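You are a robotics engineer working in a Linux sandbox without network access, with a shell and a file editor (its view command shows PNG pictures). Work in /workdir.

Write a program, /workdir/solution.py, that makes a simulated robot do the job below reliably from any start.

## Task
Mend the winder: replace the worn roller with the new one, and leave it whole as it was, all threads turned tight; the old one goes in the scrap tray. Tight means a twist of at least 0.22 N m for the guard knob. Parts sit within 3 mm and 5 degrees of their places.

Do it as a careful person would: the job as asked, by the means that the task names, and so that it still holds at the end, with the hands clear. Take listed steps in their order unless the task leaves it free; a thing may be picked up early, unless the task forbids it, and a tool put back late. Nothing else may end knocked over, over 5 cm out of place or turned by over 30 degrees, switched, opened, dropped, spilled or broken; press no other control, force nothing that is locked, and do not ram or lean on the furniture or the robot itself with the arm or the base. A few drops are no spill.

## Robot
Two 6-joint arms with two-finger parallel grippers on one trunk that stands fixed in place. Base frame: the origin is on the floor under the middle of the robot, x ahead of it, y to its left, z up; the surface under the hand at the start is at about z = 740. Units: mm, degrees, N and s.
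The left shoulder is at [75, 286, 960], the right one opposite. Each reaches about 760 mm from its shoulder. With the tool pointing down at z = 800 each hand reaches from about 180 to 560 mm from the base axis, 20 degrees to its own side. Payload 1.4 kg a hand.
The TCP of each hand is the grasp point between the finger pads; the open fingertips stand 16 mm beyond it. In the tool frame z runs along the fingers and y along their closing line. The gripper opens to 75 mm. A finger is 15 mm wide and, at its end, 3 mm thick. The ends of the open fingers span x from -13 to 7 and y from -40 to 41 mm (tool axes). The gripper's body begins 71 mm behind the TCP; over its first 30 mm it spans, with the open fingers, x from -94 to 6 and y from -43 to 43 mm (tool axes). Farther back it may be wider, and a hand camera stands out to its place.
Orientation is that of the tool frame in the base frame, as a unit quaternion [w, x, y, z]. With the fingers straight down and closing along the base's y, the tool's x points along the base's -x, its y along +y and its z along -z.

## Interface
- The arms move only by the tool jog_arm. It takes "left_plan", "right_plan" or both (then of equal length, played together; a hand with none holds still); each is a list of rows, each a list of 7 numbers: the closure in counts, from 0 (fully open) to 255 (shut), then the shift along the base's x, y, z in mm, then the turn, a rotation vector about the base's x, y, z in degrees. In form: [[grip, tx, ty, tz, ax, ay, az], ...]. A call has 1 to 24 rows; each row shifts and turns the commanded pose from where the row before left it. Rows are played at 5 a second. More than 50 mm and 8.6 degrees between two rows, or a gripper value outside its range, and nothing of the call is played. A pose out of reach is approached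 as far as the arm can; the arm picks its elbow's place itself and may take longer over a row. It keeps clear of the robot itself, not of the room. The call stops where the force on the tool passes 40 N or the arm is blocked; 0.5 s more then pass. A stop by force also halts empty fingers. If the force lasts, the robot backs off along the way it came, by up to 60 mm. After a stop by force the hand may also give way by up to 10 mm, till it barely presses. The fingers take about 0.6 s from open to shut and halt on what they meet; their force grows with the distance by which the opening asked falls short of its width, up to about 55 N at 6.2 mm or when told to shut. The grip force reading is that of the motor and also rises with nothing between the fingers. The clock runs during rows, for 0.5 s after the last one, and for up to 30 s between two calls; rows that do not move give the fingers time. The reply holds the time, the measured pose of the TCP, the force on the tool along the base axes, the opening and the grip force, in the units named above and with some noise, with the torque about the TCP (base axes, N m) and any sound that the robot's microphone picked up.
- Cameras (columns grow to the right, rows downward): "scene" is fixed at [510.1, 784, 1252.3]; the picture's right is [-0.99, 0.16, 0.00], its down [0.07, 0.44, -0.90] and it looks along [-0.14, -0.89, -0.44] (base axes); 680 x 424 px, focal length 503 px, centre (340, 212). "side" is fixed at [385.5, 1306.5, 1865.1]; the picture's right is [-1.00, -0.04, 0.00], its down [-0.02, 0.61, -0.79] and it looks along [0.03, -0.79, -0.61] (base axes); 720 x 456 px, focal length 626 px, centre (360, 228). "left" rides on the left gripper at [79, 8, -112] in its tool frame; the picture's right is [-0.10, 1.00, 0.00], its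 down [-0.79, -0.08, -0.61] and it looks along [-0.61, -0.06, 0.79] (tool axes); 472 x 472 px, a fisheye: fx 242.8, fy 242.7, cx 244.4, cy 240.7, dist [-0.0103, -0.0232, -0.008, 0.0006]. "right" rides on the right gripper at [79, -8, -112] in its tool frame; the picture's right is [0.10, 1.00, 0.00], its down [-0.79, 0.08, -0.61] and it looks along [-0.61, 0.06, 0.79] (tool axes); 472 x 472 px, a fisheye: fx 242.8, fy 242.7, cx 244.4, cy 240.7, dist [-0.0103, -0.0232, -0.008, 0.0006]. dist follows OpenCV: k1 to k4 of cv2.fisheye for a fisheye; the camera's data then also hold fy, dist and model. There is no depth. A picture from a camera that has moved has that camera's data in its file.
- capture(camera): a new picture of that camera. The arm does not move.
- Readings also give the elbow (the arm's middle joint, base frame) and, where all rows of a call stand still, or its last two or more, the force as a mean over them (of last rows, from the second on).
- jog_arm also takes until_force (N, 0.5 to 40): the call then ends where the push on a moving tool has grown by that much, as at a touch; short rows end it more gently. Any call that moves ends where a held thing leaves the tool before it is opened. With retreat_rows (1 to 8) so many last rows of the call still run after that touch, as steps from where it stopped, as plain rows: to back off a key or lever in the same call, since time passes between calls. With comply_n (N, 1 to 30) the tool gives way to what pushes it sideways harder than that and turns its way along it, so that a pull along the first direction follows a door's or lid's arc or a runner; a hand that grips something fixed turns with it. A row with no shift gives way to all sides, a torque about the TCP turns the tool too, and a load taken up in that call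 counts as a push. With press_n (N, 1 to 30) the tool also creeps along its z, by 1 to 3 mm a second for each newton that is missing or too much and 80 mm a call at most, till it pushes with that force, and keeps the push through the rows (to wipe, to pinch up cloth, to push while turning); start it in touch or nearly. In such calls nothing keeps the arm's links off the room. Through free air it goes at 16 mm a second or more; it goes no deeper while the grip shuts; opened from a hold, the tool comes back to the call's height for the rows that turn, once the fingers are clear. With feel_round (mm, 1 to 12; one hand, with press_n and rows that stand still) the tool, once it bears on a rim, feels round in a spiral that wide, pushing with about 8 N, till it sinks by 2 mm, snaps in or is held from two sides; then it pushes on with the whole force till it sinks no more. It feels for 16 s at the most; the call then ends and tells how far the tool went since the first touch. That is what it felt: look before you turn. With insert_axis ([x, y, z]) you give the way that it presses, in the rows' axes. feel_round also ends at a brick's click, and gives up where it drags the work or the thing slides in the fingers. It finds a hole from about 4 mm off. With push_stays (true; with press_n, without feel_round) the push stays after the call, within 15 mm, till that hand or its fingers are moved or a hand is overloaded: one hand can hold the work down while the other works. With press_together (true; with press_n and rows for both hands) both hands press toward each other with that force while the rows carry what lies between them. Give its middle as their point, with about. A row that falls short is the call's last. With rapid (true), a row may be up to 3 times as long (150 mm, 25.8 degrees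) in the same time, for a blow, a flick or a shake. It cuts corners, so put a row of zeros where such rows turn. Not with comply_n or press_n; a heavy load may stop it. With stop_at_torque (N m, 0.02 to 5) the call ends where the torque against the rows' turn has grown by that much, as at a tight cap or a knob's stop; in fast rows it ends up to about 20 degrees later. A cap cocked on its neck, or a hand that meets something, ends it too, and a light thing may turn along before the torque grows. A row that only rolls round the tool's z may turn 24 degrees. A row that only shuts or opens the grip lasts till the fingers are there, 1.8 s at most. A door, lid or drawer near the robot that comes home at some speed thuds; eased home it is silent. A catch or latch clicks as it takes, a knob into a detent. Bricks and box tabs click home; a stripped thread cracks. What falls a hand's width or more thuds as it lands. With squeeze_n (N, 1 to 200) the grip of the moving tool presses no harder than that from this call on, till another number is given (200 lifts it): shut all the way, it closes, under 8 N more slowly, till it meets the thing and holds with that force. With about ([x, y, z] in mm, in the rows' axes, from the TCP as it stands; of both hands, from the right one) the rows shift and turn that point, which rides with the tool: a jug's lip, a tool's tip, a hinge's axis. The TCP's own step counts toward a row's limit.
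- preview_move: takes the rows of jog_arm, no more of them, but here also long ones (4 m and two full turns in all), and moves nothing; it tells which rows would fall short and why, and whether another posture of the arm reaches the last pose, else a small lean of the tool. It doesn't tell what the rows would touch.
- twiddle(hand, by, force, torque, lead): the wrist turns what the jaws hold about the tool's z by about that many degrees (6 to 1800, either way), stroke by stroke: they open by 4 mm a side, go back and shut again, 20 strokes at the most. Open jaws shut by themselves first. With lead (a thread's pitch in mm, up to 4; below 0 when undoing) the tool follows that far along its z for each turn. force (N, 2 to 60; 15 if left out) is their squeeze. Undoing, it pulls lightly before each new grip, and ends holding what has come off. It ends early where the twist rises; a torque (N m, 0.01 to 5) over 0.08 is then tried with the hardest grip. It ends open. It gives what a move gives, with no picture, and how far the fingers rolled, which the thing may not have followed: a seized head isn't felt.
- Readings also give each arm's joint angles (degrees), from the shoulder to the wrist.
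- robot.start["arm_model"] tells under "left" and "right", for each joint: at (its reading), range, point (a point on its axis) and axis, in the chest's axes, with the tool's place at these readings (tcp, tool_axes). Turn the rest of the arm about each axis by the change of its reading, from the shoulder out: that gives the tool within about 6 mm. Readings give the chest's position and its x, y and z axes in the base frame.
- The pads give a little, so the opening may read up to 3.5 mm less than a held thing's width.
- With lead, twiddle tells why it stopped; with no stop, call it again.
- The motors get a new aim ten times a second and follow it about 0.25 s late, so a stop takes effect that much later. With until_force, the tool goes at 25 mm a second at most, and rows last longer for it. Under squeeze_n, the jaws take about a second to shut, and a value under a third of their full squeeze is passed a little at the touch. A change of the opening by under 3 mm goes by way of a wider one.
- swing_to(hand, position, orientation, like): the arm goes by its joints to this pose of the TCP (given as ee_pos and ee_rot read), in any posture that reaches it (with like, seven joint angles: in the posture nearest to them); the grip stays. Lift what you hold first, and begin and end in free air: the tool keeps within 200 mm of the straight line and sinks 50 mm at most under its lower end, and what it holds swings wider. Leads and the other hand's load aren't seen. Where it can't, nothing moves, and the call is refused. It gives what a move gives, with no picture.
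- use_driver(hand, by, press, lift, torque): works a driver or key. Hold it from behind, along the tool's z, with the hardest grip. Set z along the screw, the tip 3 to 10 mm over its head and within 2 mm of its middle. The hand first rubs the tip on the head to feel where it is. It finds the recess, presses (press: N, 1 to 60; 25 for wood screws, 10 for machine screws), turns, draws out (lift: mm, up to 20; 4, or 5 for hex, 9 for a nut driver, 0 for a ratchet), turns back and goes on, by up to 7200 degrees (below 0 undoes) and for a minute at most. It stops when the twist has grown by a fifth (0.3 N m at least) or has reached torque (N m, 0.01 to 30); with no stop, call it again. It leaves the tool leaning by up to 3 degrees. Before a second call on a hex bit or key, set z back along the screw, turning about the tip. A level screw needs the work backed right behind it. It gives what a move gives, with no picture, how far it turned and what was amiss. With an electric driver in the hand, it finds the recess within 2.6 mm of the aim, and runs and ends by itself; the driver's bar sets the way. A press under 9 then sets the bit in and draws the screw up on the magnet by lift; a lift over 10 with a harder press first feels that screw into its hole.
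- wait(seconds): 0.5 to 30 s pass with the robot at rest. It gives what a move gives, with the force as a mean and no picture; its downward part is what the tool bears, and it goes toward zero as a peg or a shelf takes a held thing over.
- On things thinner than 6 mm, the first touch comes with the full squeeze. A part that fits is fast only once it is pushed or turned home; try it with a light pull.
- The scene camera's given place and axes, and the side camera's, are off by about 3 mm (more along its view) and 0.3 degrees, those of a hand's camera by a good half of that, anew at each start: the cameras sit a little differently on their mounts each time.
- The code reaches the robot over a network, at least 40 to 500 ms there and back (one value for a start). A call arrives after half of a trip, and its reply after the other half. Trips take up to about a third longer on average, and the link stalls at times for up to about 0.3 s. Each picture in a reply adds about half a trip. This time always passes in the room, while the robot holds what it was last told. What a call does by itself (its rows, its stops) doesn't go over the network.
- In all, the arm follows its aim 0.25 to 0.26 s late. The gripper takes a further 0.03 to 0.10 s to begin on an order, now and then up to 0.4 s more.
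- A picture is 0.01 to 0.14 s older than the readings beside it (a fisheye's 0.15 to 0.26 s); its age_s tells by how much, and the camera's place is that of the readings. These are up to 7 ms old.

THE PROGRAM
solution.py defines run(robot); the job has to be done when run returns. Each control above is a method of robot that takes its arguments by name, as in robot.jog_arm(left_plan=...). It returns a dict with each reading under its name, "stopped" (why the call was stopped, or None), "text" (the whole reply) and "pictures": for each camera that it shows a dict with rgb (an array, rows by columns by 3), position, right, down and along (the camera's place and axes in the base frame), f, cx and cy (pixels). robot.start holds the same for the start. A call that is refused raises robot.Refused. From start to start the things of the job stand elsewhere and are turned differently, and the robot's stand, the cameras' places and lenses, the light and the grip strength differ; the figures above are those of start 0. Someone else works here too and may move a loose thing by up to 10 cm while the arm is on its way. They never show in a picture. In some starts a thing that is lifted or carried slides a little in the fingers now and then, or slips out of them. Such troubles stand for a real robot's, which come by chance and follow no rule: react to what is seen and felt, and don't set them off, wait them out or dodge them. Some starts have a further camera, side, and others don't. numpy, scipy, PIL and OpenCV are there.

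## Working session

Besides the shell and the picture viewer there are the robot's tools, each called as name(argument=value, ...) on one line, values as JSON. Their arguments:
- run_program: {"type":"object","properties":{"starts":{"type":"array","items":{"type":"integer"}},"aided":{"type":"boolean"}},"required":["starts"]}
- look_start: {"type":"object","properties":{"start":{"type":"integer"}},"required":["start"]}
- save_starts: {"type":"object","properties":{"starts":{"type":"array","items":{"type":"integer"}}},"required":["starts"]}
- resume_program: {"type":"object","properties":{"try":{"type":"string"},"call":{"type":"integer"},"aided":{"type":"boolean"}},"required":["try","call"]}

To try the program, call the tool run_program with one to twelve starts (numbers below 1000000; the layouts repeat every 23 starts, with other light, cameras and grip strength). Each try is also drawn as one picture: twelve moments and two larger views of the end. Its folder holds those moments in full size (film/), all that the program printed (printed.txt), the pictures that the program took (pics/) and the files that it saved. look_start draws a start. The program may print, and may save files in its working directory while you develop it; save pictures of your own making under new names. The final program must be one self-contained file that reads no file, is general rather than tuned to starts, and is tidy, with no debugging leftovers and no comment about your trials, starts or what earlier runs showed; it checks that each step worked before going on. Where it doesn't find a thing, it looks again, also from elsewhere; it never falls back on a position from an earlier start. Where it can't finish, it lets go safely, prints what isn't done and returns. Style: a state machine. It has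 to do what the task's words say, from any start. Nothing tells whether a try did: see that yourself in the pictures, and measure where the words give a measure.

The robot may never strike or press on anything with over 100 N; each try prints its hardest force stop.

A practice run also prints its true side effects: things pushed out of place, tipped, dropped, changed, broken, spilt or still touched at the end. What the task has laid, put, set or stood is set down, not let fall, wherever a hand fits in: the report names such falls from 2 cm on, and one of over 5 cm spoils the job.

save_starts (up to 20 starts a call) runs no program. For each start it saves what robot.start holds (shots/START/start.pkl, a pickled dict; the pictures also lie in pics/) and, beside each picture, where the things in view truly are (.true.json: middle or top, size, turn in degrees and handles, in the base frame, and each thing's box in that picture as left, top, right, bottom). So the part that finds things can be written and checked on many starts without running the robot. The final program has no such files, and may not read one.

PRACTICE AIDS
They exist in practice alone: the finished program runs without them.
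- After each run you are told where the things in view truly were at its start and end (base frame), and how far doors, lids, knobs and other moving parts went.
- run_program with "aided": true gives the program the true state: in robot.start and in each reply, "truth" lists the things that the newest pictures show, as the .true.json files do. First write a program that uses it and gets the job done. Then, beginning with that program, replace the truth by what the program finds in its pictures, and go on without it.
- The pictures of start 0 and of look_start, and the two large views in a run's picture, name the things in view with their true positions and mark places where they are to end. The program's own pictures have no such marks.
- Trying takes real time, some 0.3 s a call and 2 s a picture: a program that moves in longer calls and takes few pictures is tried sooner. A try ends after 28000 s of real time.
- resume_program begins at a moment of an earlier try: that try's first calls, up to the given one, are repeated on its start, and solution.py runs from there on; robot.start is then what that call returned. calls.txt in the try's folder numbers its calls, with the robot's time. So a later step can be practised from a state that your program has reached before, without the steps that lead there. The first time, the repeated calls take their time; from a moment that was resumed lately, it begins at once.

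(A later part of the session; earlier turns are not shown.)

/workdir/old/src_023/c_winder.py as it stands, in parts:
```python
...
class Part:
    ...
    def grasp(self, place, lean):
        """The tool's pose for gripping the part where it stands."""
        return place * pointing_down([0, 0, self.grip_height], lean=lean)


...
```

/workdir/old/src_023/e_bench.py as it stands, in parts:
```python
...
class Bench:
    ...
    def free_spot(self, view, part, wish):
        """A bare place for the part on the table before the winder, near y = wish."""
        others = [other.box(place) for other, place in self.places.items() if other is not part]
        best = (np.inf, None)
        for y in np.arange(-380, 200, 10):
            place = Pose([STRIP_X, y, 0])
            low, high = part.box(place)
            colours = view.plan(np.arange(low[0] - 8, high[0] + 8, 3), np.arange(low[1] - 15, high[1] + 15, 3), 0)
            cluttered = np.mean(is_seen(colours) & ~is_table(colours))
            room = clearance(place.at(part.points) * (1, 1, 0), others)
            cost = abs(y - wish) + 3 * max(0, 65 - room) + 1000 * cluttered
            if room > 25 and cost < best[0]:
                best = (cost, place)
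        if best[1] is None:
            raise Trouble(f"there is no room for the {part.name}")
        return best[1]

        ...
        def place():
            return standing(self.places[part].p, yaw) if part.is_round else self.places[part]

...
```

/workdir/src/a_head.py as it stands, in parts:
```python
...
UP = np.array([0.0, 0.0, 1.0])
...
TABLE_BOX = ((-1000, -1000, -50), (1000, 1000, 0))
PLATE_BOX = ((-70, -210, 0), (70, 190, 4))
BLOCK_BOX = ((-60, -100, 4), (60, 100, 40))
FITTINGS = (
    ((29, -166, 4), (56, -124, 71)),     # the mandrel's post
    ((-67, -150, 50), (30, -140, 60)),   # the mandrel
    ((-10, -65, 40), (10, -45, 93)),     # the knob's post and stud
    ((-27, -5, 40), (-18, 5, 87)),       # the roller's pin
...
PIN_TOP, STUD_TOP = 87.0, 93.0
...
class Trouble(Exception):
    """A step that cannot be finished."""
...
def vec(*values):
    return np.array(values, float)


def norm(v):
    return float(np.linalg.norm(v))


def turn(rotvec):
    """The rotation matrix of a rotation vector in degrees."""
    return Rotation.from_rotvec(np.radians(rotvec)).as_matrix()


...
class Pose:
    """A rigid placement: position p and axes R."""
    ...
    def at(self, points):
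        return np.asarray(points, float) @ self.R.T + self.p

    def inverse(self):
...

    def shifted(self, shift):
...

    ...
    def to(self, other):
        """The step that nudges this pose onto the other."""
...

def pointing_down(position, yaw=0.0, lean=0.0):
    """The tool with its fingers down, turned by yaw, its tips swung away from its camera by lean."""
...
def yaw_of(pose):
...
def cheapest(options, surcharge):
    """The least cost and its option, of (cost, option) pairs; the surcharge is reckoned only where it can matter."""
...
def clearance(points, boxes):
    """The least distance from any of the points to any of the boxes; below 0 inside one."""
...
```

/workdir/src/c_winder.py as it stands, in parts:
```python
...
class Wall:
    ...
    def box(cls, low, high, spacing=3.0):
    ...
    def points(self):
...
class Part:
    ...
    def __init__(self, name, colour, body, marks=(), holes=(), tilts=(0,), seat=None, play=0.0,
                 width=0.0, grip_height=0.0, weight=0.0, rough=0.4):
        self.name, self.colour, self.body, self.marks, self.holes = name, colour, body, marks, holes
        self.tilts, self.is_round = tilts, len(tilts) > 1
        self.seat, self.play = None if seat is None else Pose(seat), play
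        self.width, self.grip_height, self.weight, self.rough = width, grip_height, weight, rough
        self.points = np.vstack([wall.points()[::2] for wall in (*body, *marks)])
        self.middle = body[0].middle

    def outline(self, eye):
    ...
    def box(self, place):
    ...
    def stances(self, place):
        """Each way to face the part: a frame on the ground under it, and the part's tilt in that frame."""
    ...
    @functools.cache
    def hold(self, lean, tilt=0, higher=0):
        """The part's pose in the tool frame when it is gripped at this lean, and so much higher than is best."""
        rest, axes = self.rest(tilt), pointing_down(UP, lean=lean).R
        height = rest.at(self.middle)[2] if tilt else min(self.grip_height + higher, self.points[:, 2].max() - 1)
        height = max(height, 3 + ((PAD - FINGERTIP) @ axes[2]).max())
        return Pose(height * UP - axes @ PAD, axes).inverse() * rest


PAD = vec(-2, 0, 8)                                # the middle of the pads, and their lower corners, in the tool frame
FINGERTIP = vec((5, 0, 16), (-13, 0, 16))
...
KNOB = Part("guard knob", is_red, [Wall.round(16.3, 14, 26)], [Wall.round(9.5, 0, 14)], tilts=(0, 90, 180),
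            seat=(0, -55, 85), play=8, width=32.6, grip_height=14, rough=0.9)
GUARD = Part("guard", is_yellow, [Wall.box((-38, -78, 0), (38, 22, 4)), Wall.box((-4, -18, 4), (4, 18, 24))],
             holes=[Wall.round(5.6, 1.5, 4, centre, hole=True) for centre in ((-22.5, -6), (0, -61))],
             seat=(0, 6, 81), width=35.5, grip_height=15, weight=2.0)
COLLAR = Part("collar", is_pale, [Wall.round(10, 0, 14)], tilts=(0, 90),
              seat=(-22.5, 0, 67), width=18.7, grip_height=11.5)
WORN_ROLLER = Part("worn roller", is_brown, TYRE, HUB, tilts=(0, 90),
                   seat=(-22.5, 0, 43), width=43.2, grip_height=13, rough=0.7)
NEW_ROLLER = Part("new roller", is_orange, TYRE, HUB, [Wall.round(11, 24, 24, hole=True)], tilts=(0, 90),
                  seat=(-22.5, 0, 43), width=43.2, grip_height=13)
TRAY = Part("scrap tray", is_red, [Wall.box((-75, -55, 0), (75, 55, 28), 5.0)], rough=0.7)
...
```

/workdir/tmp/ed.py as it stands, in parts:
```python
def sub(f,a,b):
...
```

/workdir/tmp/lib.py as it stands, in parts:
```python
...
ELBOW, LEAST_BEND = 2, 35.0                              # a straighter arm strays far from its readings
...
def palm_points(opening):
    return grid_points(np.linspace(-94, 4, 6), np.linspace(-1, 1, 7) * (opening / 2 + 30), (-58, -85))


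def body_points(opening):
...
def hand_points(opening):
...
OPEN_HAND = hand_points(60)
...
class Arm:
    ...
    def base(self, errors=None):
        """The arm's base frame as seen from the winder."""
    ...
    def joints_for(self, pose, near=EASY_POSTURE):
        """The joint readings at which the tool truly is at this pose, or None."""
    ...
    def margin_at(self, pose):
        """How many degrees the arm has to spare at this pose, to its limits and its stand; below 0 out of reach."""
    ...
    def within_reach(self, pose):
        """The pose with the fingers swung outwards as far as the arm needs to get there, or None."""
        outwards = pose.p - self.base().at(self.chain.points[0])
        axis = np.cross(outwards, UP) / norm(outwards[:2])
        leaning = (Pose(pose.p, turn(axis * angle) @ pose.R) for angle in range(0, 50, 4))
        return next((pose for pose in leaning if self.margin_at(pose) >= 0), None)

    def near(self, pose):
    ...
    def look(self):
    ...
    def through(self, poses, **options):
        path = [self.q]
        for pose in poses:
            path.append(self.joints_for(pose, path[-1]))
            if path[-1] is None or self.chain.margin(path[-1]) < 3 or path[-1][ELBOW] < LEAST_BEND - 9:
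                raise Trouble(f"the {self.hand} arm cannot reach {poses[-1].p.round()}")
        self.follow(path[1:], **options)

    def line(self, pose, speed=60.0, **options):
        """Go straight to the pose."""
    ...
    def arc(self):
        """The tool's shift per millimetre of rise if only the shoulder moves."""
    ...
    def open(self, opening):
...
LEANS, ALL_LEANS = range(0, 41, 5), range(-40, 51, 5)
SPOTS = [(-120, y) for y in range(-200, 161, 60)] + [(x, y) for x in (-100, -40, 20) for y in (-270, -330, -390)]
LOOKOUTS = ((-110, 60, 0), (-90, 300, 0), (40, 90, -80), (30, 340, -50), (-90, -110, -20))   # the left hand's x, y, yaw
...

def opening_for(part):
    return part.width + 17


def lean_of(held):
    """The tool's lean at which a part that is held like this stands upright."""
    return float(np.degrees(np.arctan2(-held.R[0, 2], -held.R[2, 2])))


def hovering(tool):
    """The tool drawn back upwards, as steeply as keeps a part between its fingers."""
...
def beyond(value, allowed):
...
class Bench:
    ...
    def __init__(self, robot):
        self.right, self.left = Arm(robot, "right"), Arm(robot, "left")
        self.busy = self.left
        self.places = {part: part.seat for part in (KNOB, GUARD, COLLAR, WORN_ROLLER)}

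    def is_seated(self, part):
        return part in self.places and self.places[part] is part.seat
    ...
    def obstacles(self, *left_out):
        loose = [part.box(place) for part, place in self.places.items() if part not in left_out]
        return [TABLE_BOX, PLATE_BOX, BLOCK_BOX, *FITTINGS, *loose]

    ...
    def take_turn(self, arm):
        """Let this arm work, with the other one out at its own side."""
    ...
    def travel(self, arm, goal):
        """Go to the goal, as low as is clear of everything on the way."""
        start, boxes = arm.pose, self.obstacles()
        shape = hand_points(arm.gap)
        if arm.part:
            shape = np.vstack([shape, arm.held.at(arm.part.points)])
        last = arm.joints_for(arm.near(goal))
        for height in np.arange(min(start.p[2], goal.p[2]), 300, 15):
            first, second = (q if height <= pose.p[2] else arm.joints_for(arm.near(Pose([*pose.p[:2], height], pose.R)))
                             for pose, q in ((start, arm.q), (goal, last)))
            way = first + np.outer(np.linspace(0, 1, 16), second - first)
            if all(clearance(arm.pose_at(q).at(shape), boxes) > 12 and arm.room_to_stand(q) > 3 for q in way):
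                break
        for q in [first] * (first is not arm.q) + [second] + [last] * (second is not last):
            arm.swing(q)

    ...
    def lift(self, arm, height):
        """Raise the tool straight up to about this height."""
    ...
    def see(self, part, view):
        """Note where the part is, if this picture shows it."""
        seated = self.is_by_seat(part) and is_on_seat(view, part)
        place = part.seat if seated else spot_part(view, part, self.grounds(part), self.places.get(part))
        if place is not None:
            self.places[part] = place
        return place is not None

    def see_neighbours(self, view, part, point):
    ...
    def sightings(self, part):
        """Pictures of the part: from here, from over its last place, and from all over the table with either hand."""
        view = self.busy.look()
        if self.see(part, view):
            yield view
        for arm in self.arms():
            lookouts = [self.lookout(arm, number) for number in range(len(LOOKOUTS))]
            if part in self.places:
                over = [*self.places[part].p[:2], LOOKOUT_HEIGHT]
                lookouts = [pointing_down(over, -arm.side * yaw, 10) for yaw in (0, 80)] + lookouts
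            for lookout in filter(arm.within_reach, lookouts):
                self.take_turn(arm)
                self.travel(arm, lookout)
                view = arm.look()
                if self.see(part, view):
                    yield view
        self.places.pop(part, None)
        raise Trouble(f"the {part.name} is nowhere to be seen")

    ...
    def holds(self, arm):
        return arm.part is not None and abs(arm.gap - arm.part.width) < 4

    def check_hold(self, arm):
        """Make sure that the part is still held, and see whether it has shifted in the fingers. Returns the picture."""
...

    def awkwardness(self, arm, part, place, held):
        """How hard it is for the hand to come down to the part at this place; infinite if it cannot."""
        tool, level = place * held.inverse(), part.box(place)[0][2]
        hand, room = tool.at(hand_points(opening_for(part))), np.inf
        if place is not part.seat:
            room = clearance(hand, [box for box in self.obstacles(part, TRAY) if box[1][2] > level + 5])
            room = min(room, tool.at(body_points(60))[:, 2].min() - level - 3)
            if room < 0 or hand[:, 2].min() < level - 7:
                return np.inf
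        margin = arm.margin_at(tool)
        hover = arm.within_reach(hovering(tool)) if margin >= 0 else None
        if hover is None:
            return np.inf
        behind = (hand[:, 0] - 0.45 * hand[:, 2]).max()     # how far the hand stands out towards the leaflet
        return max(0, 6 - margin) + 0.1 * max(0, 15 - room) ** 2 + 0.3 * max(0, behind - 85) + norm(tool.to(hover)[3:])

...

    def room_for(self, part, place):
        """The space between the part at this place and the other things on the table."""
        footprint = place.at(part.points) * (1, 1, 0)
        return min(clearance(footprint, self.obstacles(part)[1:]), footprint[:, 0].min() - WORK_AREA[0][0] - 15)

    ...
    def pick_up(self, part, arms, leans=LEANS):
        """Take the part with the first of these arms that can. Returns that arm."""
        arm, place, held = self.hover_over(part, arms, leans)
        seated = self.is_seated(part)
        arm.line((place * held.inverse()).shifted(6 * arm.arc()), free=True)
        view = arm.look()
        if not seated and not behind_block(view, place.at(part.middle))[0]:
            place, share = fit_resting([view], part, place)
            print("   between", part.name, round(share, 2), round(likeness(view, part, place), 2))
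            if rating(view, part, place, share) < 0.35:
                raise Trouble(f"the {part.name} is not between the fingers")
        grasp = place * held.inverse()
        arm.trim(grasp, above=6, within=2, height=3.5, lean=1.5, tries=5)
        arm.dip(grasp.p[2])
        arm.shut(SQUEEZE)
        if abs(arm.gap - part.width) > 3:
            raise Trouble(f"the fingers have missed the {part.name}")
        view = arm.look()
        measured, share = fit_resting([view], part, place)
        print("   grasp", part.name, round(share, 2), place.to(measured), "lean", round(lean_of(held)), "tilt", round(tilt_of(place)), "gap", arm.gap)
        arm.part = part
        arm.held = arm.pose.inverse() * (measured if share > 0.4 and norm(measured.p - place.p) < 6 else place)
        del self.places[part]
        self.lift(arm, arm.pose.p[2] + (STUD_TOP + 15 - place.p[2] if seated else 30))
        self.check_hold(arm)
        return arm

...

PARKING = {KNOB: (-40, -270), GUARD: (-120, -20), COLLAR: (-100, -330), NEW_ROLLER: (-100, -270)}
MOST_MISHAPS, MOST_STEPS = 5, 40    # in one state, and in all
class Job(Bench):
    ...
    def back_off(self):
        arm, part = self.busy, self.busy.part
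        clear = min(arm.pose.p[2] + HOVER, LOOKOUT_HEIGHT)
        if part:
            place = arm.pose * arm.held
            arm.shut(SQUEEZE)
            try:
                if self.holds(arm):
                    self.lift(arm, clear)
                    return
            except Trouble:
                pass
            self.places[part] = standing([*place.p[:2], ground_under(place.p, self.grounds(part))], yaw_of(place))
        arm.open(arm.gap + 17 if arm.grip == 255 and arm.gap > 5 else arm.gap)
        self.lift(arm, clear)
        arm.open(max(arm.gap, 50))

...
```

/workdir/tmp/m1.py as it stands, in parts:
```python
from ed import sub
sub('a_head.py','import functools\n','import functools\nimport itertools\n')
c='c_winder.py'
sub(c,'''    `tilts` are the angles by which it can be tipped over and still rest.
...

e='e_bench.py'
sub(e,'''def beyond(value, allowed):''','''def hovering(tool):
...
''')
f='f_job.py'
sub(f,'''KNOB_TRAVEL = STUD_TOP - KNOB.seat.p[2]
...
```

```bash
cd /workdir && sed -n '/STATE fit_knob call 471/,/STATE fit_knob call 532/p' runs/029_start6/printed.txt | grep "pic" | cut -c1-100; python3 tmp/cl.py 029_start6 472 484 | cut -c1-250; python3 tmp/cl.py 029_start6 495 507 | cut -c1-250; ls runs/029_start6/film
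```

```text
  pic 120 call 476 r n 17 d 1.3 at [-106.8 -241.7   71.8] 70
  pic 121 call 478 r n 20 d 0.0 at [-102.6 -242.8   70.2] 71
  pic 122 call 490 r n 147 d 1.7 at [-110.  -249.3  127.6] 79
  pic 123 call 492 r n 196 d 1.1 at [-107.1 -250.4  121.7] 9
  pic 124 call 494 r n 135 d 1.0 at [-111.1 -250.2  128.7] -60
  pic 125 call 499 r n 22 d 1.2 at [-111.2 -241.4   72.3] 70
  pic 126 call 501 r n 27 d 0.0 at [-106.  -242.5   71.6] 71
  pic 127 call 514 r n 151 d 1.1 at [-113.3 -253.1  123.7] 79
  pic 128 call 516 r n 201 d 1.2 at [-105.9 -252.8  126.9] 9
  pic 129 call 518 r n 128 d 1.0 at [-112.1 -254.   127. ] -61
  pic 130 call 528 r n 151 d 1.1 at [-110.6 -245.5  124.5] 79
  pic 131 call 530 r n 202 d 0.7 at [-105.2 -247.1  125.7] 9
  pic 132 call 532 r n 137 d 1.0 at [-109.5 -246.8  128. ] -61
472 jog_a r 2 g 86 sum [0 0 0 0 0 0] {} t 883.0 pos [ 485.  -150.3  882.6] F [1.7 0.7 0.5] M 0.02 gap 49.7  []
473 jog_a r 5 g 86.0 sum [ 0.1  0.2  6.1  0.  -0.1  0.1] {} t 884.6 pos [ 485.8 -149.9  889.4] F [-0.6 -1.  -1. ] M 0.02 gap 49.7  []
474 jog_a r 19 g 86.0 sum [-102.1 -242.4    9.2  -33.9   54.6   58. ] {} t 889.0 pos [ 381.1 -391.2  895.9] F [ 0.2 -0.1 -0.6] M -0.02 gap 49.7  []
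475 jog_a r 9 g 86.0 sum [  0.4  -0.  -89.1   1.1   3.7  -0.1] {} t 891.3 pos [ 383.1 -395.2  811.7] F [-2.  -1.1 -0.1] M 0.0 gap 49.7  []
477 jog_a r 9 g 86.0 sum [  1.2  -4.2 -40.7  -0.   -0.2  -0. ] {} t 894.0 pos [ 387.3 -396.4  810.5] F [-2.7  3.4 20. ] M 0.34 gap 50.7  []
479 jog_a r 6 g 86.0 sum [-1.6 -1.8  0.6 -0.1  0.1  0.1] {} t 895.9 pos [ 387.1 -396.6  810.6] F [-1.4  4.  21.6] M 0.08 gap 50.7  []
480 jog_a r 6 g 86.0 sum [-0.7 -0.3 -0.8 -0.1  0.  -0. ] {} t 897.8 pos [ 387.  -396.6  810.8] F [-0.2  2.9 21.7] M 0.01 gap 50.6  []
481 jog_a r 6 g 86.0 sum [-0.7 -0.4 -0.7 -0.1  0.1 -0. ] {} t 899.6 pos [ 386.8 -396.6  810.9] F [ 1.3  3.3 21. ] M -0.26 gap 50.7  []
482 jog_a r 6 g 86.0 sum [-0.5 -0.3 -0.8  0.3  0.1 -0.2] {} t 901.4 pos [ 387.  -396.6  810.7] F [-1.3  4.4 21.8] M -0.11 gap 50.7  []
483 jog_a r 6 g 86.0 sum [-0.9 -0.3 -0.8 -0.4  0.1 -0. ] {} t 903.2 pos [ 386.7 -396.6  810.5] F [ 0.6  3.7 21.7] M -0.16 gap 50.7  []
484 jog_a r 6 g 86.0 sum [-24.5  -0.5  -5.2  -0.8  10.6   0.5] {} t 904.9 pos [ 386.7 -396.4  817.2] F [-0.4  5.  28. ] M -0.02 gap 50.3  []
495 jog_a r 2 g 86 sum [0 0 0 0 0 0] {} t 931.4 pos [ 378.  -392.2  862.9] F [0.8 0.2 1.2] M 0.04 gap 49.4  []
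496 jog_a r 24 g 86.0 sum [-12.4  -6.4 -26.8   0.6  51.6 101.8] {} t 936.8 pos [ 363.9 -396.   833.2] F [-3.3 -0.4  1. ] M -0.04 gap 49.4  []
497 jog_a r 7 g 86.0 sum [15.   3.3  0.2  2.  11.6 17.2] {} t 938.8 pos [ 379.5 -393.7  830.3] F [ 1.4  1.1 -1.2] M 0.0 gap 49.4  []
498 jog_a r 6 g 86.0 sum [ -0.1  -0.  -29.5  -0.   -0.1   0.1] {} t 940.6 pos [ 379.  -395.   812.7] F [-0.2  0.9  4.9] M -0.03 gap 49.3  []
500 jog_a r 10 g 86.0 sum [  1.3  -4.1 -38.8   0.3  -0.4  -0.2] {} t 943.6 pos [ 384.2 -396.2  812.1] F [-3.5  4.7 23. ] M 0.56 gap 50.4  []
502 jog_a r 6 g 86.0 sum [-0.4 -1.1  1.3  0.  -0.1 -0.2] {} t 945.5 pos [ 383.7 -396.   811.9] F [-1.5  3.5 23. ] M 0.3 gap 50.3  []
503 jog_a r 6 g 86.0 sum [-1.1 -0.5 -0.8 -0.5  0.   0. ] {} t 947.2 pos [ 383.6 -395.9  811.7] F [-1.8  3.9 23.9] M 0.25 gap 50.3  []
504 jog_a r 6 g 86.0 sum [-0.8 -0.5 -0.7 -0.1  0.  -0.1] {} t 949.0 pos [ 383.4 -395.9  811.7] F [-1.3  4.  24.5] M 0.18 gap 50.3  []
505 jog_a r 6 g 86.0 sum [-0.8 -0.5 -0.8 -0.1  0.  -0.1] {} t 950.8 pos [ 383.3 -395.8  811.6] F [-1.   5.9 24.5] M 0.25 gap 50.3  []
506 jog_a r 6 g 86.0 sum [-0.8 -0.5 -0.7 -0.1  0.  -0.1] {} t 952.8 pos [ 383.  -396.   811.6] F [ 1.1  5.4 24.9] M 0.07 gap 50.3  []
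507 jog_a r 6 g 86.0 sum [-29.7   0.1  -4.6  -0.7  12.6   0.8] {} t 954.3 pos [ 384.3 -395.2  815.9] F [3.1 1.2 3.8] M -0.17 gap 50.1 stopped in row 6 (right hand): the force on the tool passed its limit at 40 N (the readings are from after the stop)
00_0s.png
01_38s.png
02_79s.png
03_123s.png
04_178s.png
05_252s.png
06_393s.png
07_547s.png
08_716s.png
09_840s.png
10_981s.png
11_1116s.png
```

```bash
cd /workdir/tmp && cat > m2.py <<'E'
from ed import sub
h='a_head.py'
sub(h,'''FITTINGS = (
    ((29, -166, 4), (56, -124, 71)),     # the mandrel's post
    ((-67, -150, 50), (30, -140, 60)),   # the mandrel
''','''MANDREL_BOX = ((-67, -150, 50), (30, -140, 60))
UNDER_MANDREL = ((-67, -150, 0), (30, -140, 50))
FITTINGS = (
    MANDREL_BOX,
    ((29, -166, 4), (56, -124, 71)),     # the mandrel's post
''')
c='c_winder.py'
sub(c,'''    def hold(self, lean, tilt=0, higher=0):
        """The part's pose in the tool frame when it is gripped at this lean, and so much higher than is best."""
        rest, axes = self.rest(tilt), pointing_down(UP, lean=lean).R
        height = rest.at(self.middle)[2] if tilt else min(self.grip_height + higher, self.points[:, 2].max() - 1)
        height = max(height, 3 + ((PAD - FINGERTIP) @ axes[2]).max())
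        return Pose(height * UP - axes @ PAD, axes).inverse() * rest
''','''    def hold(self, lean, tilt=0, higher=0, yaw=0):
        """The part's pose in the tool frame when it is gripped at this lean and yaw, so much higher than is best."""
        rest, axes = self.rest(tilt), pointing_down(UP, yaw, lean).R
        height = rest.at(self.middle)[2] if tilt else min(self.grip_height + higher, self.length - 1)
        height = max(height, 3 + ((PAD - FINGERTIP) @ axes[2]).max())
        along = rest.at(self.length / 2 * UP)[0] if yaw else 0
        return Pose(vec(along, 0, height) - axes @ PAD, axes).inverse() * rest

    def width_in(self, held):
        return self.length - 0.8 if is_end_on(held) else self.width


def is_end_on(held):
    return abs(held.R[1, 2]) > 0.7


def lean_of(held):
    """The tool's lean at which a part that is held like this stands upright."""
    return 90.0 if is_end_on(held) else float(np.degrees(np.arctan2(-held.R[0, 2], -held.R[2, 2])))
''')
sub(c,'''        self.middle = body[0].middle
''','''        self.middle, self.length = body[0].middle, self.points[:, 2].max()
''')
d='d_arm.py'
sub(d,'np.linspace(-94, 4, 6), np.linspace(-1, 1, 7)','np.linspace(-94, 4, 11), np.linspace(-1, 1, 13)')
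sub(d,'''        """The pose with the fingers swung outwards as far as the arm needs to get there, or None."""
        outwards = pose.p - self.base().at(self.chain.points[0])
        axis = np.cross(outwards, UP) / norm(outwards[:2])
        leaning = (Pose(pose.p, turn(axis * angle) @ pose.R) for angle in range(0, 50, 4))
        return next((pose for pose in leaning if self.margin_at(pose) >= 0), None)
''','''        """The pose, swung outwards or towards an easy attitude as far as the arm needs to get there; or None."""
        outwards = pose.p - self.base().at(self.chain.points[0])
        axis, easier = np.cross(outwards, UP) / norm(outwards[:2]), pose.to(pointing_down(pose.p))[3:]
        turns = [axis * angle for angle in range(0, 50, 4)] + [easier * part for part in (0.1, 0.2, 0.3)]
        turned = (Pose(pose.p, turn(angles) @ pose.R) for angles in turns)
        return next((pose for pose in turned if self.margin_at(pose) >= 0), None)
''')
sub(d,'''        path = [self.q]
        for pose in poses:
            path.append(self.joints_for(pose, path[-1]))
            if path[-1] is None or self.chain.margin(path[-1]) < 3 or path[-1][ELBOW] < LEAST_BEND - 9:
''','''        path = [self.q]
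        margin, bend = min(3, self.chain.margin(self.q) - 1), min(LEAST_BEND - 9, self.q[ELBOW] - 1)
        for pose in poses:
            path.append(self.joints_for(pose, path[-1]))
            if path[-1] is None or self.chain.margin(path[-1]) < margin or path[-1][ELBOW] < bend:
''')
e='e_bench.py'
sub(e,'''SPOTS = [(-120, y) for y in range(-200, 161, 60)]''','''WIDE, NARROW = 17.0, 8.0    # by how much the open fingers are wider than a part
SPOTS = [(-120, y) for y in range(-200, 161, 30)]''')
sub(e,'''def opening_for(part):
    return part.width + 17


def lean_of(held):
    """The tool's lean at which a part that is held like this stands upright."""
    return float(np.degrees(np.arctan2(-held.R[0, 2], -held.R[2, 2])))


''','')
sub(e,'''        self.places = {part: part.seat for part in (KNOB, GUARD, COLLAR, WORN_ROLLER)}
''','''        self.places = {part: part.seat for part in (KNOB, GUARD, COLLAR, WORN_ROLLER)}
        self.failed_grasps = []
''')
sub(e,'return [TABLE_BOX, PLATE_BOX, BLOCK_BOX, *FITTINGS, *loose]','return [TABLE_BOX, PLATE_BOX, BLOCK_BOX, UNDER_MANDREL, *FITTINGS, *loose]')
sub(e,'300, 15):','300, 7):')
sub(e,'abs(arm.gap - arm.part.width) < 4','abs(arm.gap - arm.part.width_in(arm.held)) < 4')
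a=open('../src/'+e).read()
i=a.index('    def awkwardness('); j=a.index('    def room_for(')
a=a[:i]+'''    def elbow_room(self, part, place, held, spare):
        """The space round the hand, opened so much wider than the part, when it has come down to it at this place."""
        if place is part.seat:
            return np.inf
        tool, level = place * held.inverse(), part.box(place)[0][2]
        hand = tool.at(hand_points(part.width_in(held) + spare))
        if hand[:, 2].min() < level - 7:
            return -1.0
        room = clearance(hand, [box for box in self.obstacles(part, TRAY) if box[1][2] > level + 5])
        return min(room, tool.at(body_points(60))[:, 2].min() - level - 3)

    def opening_for(self, part, place, held):
        roomy = self.elbow_room(part, place, held, WIDE) > min(3, self.elbow_room(part, place, held, NARROW) - 1)
        return part.width_in(held) + (WIDE if roomy else NARROW)

    def awkwardness(self, arm, part, place, held):
        """How hard it is for the hand to come down to the part at this place; infinite if it cannot."""
        tool, room = place * held.inverse(), self.elbow_room(part, place, held, WIDE)
        if room < 0 and self.elbow_room(part, place, held, NARROW) < 0:
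            return np.inf
        margin = arm.margin_at(tool)
        hover = arm.within_reach(hovering(tool)) if margin >= 0 else None
        if hover is None:
            return np.inf
        hand = tool.at(OPEN_HAND)
        behind = (hand[:, 0] - 0.45 * hand[:, 2]).max()     # how far the hand stands out towards the leaflet
        failures = sum(place is not part.seat and norm(tool.to(failed)) < 25 for failed in self.failed_grasps)
        return (max(0, 6 - margin) + 0.1 * max(0, 15 - room) ** 2 + 0.3 * max(0, behind - 85)
                + norm(tool.to(hover)[3:]) + 60 * failures)

    def best_grasp(self, arm, part, place, leans):
        """The best grasp's cost, and the part's place and hold for it. The part is to stand upright at one of the leans."""
        def option(stance, tilt, lean, higher=0, yaw=0):
            held = part.hold(lean, tilt, higher, yaw)
            askance = (yaw_of(stance) + yaw + 5 * arm.side + 180) % 360 - 180
            cost = 0.15 * abs(lean) + 0.03 * abs(askance) + 3 * beyond(lean_of(held), leans) + 0.8 * higher
            return cost, (stance * part.rest(tilt), held)

        if place is part.seat:
            options = [(0.15 * lean, (place, part.hold(lean))) for lean in leans]
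        else:
            ways = [(*stance, lean) for stance in part.stances(place) for lean in ALL_LEANS]
            options = [option(*way) for way in ways]
            options += [option(stance, 0, lean, higher=10) for stance, tilt, lean in ways if tilt == 0]
            options += [option(stance, 90, lean, yaw=yaw)
                        for stance, tilt, lean in ways if abs(tilt - 90) < 20 for yaw in (-90, 90)]
        return cheapest(options, lambda option: self.awkwardness(arm, part, *option))

'''+a[j:]
open('../src/'+e,'w').write(a)
sub(e,'''            self.take_turn(arm)
            arm.open(opening_for(part))
''','''            self.take_turn(arm)
            arm.open(part.width + WIDE)
''')
sub(e,'''        seated = self.is_seated(part)
        arm.line((place * held.inverse()).shifted(6 * arm.arc()), free=True)
        view = arm.look()
''','''        seated, grasp, opening = self.is_seated(part), place * held.inverse(), self.opening_for(part, place, held)
        self.failed_grasps.append(grasp)
        if opening != part.width + WIDE:
            arm.open(opening)
        arm.line(grasp.shifted(6 * arm.arc()), free=True)
        view = arm.look()
        if arm.pose.p[2] > grasp.p[2] + 20:
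            raise Trouble(f"something is in the way to the {part.name}")
''')
sub(e,'if abs(arm.gap - part.width) > 3:','if abs(arm.gap - part.width_in(held)) > 3:')
sub(e,'''        self.lift(arm, arm.pose.p[2] + (STUD_TOP + 15 - place.p[2] if seated else 30))
        self.check_hold(arm)
''','''        low, high = part.box(place)
        if high[2] < MANDREL_BOX[0][2] and (low - 3 < MANDREL_BOX[1])[:2].all() and (high + 3 > MANDREL_BOX[0])[:2].all():
            arm.line(arm.pose.shifted(4 * UP), speed=20)
            arm.line(arm.pose.shifted(vec(MANDREL_BOX[0][0] - 12 - high[0], 0, 2)), speed=25)
        self.lift(arm, arm.pose.p[2] + (STUD_TOP + 15 - place.p[2] if seated else 30))
        self.check_hold(arm)
        self.failed_grasps.clear()
''')
sub(e,'''        self.places[part] = place
        arm.open(opening_for(part))
''','''        self.places[part] = place
        arm.open(part.width_in(arm.held) + WIDE)
''')
f='f_job.py'
sub(f,'PARKING = {KNOB: (-40, -270), GUARD: (-120, -20), COLLAR: (-100, -330), NEW_ROLLER: (-100, -270)}','PARKING = {KNOB: (-120, -50), GUARD: (-120, -140), COLLAR: (-120, 10), NEW_ROLLER: (-100, -270)}')
sub(f,'arm.open(arm.gap + 17 if','arm.open(arm.gap + WIDE if')
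E
python3 m2.py && cd .. && cat src/[a-x]_*.py > tmp/lib.py && cd tmp && grep -n "opening_for" lib.py && time python3 p1.py | cut -c1-220
```

```text
1197:    def opening_for(self, part, place, held):
1295:        seated, grasp, opening = self.is_seated(part), place * held.inverse(), self.opening_for(part, place, held)
0 [435 -50] [ -46 -284]|S-60,120,0|K[-120  -50]y90|G0l5c1[-120 -140]y-0|C0l-0c0[-120   10]y75|W0l-0c0[-120   70]y90|l:y-0l10c2 tray y-0 t0|r:y-0l-0c0|r:y-0l10c2|r:y-0l5c1|r:y-70l-0c3|9.9s
1 [ 485 -100] [ -73 -341]|S-60,120,0|K[-120  -50]y-75|G0l5c1[-120 -140]y-0|C0l-0c0[-120   10]y75|W0l-0c0[-120  100]y90|l:y-0l10c2 tray y-0 t0|r:y-0l-0c0|r:y-0l10c2|r:y-0l5c1|r:y-70l-0c3|9.2s
2 [ 435 -100] [ -57 -288]|S-60,120,0|K[-120  -50]y-75|G0l-0c0[-120 -140]y-0|C0l-0c0[-120   10]y75|W0l-0c0[-120  100]y90|l:y-0l10c2 tray y-0 t0|r:y-0l-0c0|r:y-0l10c2|r:y-0l5c1|r:y-70l-0c3|9.5s
3 [ 435 -150] [  44 -326]|S-60,120,0|K[-120  -50]y-75|G0l-0c0[-120 -140]y-0|C0l-0c0[-120   10]y75|W0l-0c0[-120  160]y75|l:y-0l10c2 tray y-0 t0|r:y-0l10c2|r:y-0l10c2|r:y-0l5c1|r:y-70l-0c3|9.1s
4 [ 485 -100] [97 69]|S-60,120,0|K[-120  -50]y-75|G0l5c1[-120 -140]y-0|C0l-0c0[-120   10]y75|W0l-0c0[-120  100]y90|l:y-0l10c2 tray y-0 t0|r:y-0l30c16|r:y-0l10c2|r:y-0l5c1|r:y-70l-0c3|11.6s
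5 [ 485 -100] [ -34 -310]|S-60,120,0|K[-120  -50]y-75|G0l5c1[-120 -140]y-0|C0l-0c0[-120   10]y75|W0l-0c0[-120  100]y90|l:y-0l10c2 tray y-0 t0|r:y-0l-0c0|r:y-0l10c2|r:y-0l5c1|r:y-70l-0c3|9.9s
6 [ 485 -150] [-131 -277]|S-60,120,0|K[-120  -50]y-75|G0l5c1[-120 -140]y-0|C0l-0c0[-120   10]y75|W0l-0c0[-120  160]y75|l:y-0l10c2 tray y-0 t0|r:y-0l-0c0|r:y-0l10c2|r:y-0l5c1|r:y-70l-0c3|8.7s
7 [ 485 -150] [ -32 -275]|S-60,120,0|K[-120  -50]y-75|G0l5c1[-120 -140]y-0|C0l-0c0[-120   10]y75|W0l-0c0[-120  160]y75|l:y-0l10c2 tray y-0 t0|r:y-0l-0c0|r:y-0l10c2|r:y-0l5c1|r:y-70l-0c3|8.5s
8 [385 -50] [-119   62]|S-60,120,0|K[-120  -50]y90|G0l-0c0[ -40 -270]y-0|C0l-0c0[-120  130]y75|W0l-0c0[-120 -110]y90|l:y-100l15c6 tray y-0 t0|r:y80l-0c2|r:y70l-0c2|r:y-0l-0c0|r:y90l-0c3|32.4s
9 [435   0] [  -4 -280]|S-60,120,0|K[-120  -50]y90|G0l10c2[-120 -140]y-0|C0l5c1[-120   10]y60|W0l5c1[-120   70]y90|l:y-0l10c2 tray y-0 t0|r:y-0l5c1|r:y-0l10c2|r:y-0l10c2|r:y90l-0c3|9.6s
10 [435   0] [  46 -257]|S-60,120,0|K[-120  -50]y90|G0l10c2[-120 -140]y-0|C0l5c1[-120   10]y60|W0l5c1[-120   70]y90|l:y-0l10c2 tray y-0 t0|r:y-0l10c2|r:y-0l10c2|r:y-0l10c2|r:y90l-0c3|10.8s
11 [485 -50] [  86 -335]|S-60,120,5|K[-120  -50]y-75|G0l15c2[-120 -140]y-0|C0l5c1[-120   10]y60|W0l5c1[-120   70]y90|l:y-0l10c2 tray y-0 t0|r:y-0l25c7|r:y-0l10c2|r:y-0l15c2|r:y-70l5c3|6.9s
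12 [485 -50] [  93 -284]|S-60,120,5|K[-120  -50]y-75|G0l15c2[-120 -140]y-0|C0l5c1[-120   10]y60|W0l5c1[-120   70]y90|l:y-0l10c2 tray y-0 t0|r:y-0l25c9|r:y-0l10c2|r:y-0l15c2|r:y-70l5c3|8.1s
13 [435   0] [  61 -311]|S-60,120,0|K[-120  -50]y90|G0l10c2[-120 -140]y-0|C0l5c1[-120   10]y60|W0l5c1[-120   70]y90|l:y-0l10c2 tray y-0 t0|r:y-0l20c3|r:y-0l10c2|r:y-0l10c2|r:y90l-0c3|11.3s
14 [485 -50] [ 98 -35]|S-60,120,5|K[-120  -50]y-75|G0l15c2[-120 -140]y-0|C0l5c1[-120   10]y60|W0l5c1[-120   70]y90|l:y-0l10c2 tray y-0 t0|r:y-10l30c23|r:y-0l10c2|r:y-0l15c2|r:y-70l5c3|8.7s
15 [ 485 -100] [ -81 -362]|S-60,120,0|K[-120  -50]y-75|G0l5c1[-120 -140]y-0|C0l-0c0[-120   10]y75|W0l-0c0[-120  100]y90|l:y-0l10c2 tray y-0 t0|r:y-0l-0c0|r:y-0l10c2|r:y-0l5c1|r:y-70l-0c3|8.6s
16 [435 -50] [-101 -152]|S-60,120,0|K[-120  -50]y90|G0l5c1[-100 -270]y-0|C0l-0c0[-120   10]y75|W0l-0c0[-120   70]y90|l:y-0l10c2 tray y-0 t0|r:y-0l-0c0|r:y-0l10c2|r:y-0l5c1|r:y-70l-0c3|7.8s
17 [ 485 -150] [-142 -144]|S-60,120,0|K[-120  -50]y-75|G0l5c1[-100 -270]y-0|C0l-0c0[-120   10]y75|W0l-0c0[-120  160]y75|l:y-0l10c2 tray y-0 t0|r:y-0l-0c0|r:y-0l10c2|r:y-0l5c1|r:y-70l-0c3|7.0s
18 [ 485 -150] [ -88 -282]|S-60,120,0|K[-120  -50]y-75|G0l5c1[-120 -140]y-0|C0l-0c0[-120   10]y75|W0l-0c0[-120  160]y75|l:y-0l10c2 tray y-0 t0|r:y-0l-0c0|r:y-0l10c2|r:y-0l5c1|r:y-70l-0c3|7.6s
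19 [ 485 -100] [ -76 -279]|S-60,120,0|K[-120  -50]y-75|G0l5c1[-120 -140]y-0|C0l-0c0[-120   10]y75|W0l-0c0[-120  100]y90|l:y-0l10c2 tray y-0 t0|r:y-0l-0c0|r:y-0l10c2|r:y-0l5c1|r:y-70l-0c3|9.9s
20 [435 -50] [   3 -335]|S-60,120,0|K[-120  -50]y90|G0l5c1[-120 -140]y-0|C0l-0c0[-120   10]y75|W0l-0c0[-120   70]y90|l:y-0l10c2 tray y-0 t0|r:y-0l-0c0|r:y-0l10c2|r:y-0l5c1|r:y-70l-0c3|10.5s
21 [ 385 -150] [-136   -5]|S-60,120,0|K[-120  -80]y90|G0l-0c0[ -40 -270]y-0|C0l-0c0[-120   70]y75|W0l-0c0[-120  160]y75|l:y-80l-0c2 tray y-0 t0|r:y70l-0c4|r:y70l-0c2|r:y-0l-0c0|r:y90l-0c3|7.8s
22 [ 435 -150] [-138 -157]|S-60,120,0|K[-120  -50]y-75|G0l-0c0[-100 -270]y-0|C0l-0c0[-120   10]y75|W0l-0c0[-120  160]y75|l:y-0l10c2 tray y-0 t0|r:y10l-0c0|r:y-0l10c2|r:y-0l-0c0|r:y-70l-0c3|9.0s
real	3m52.973s
user	3m51.193s
sys	0m0.162s
```

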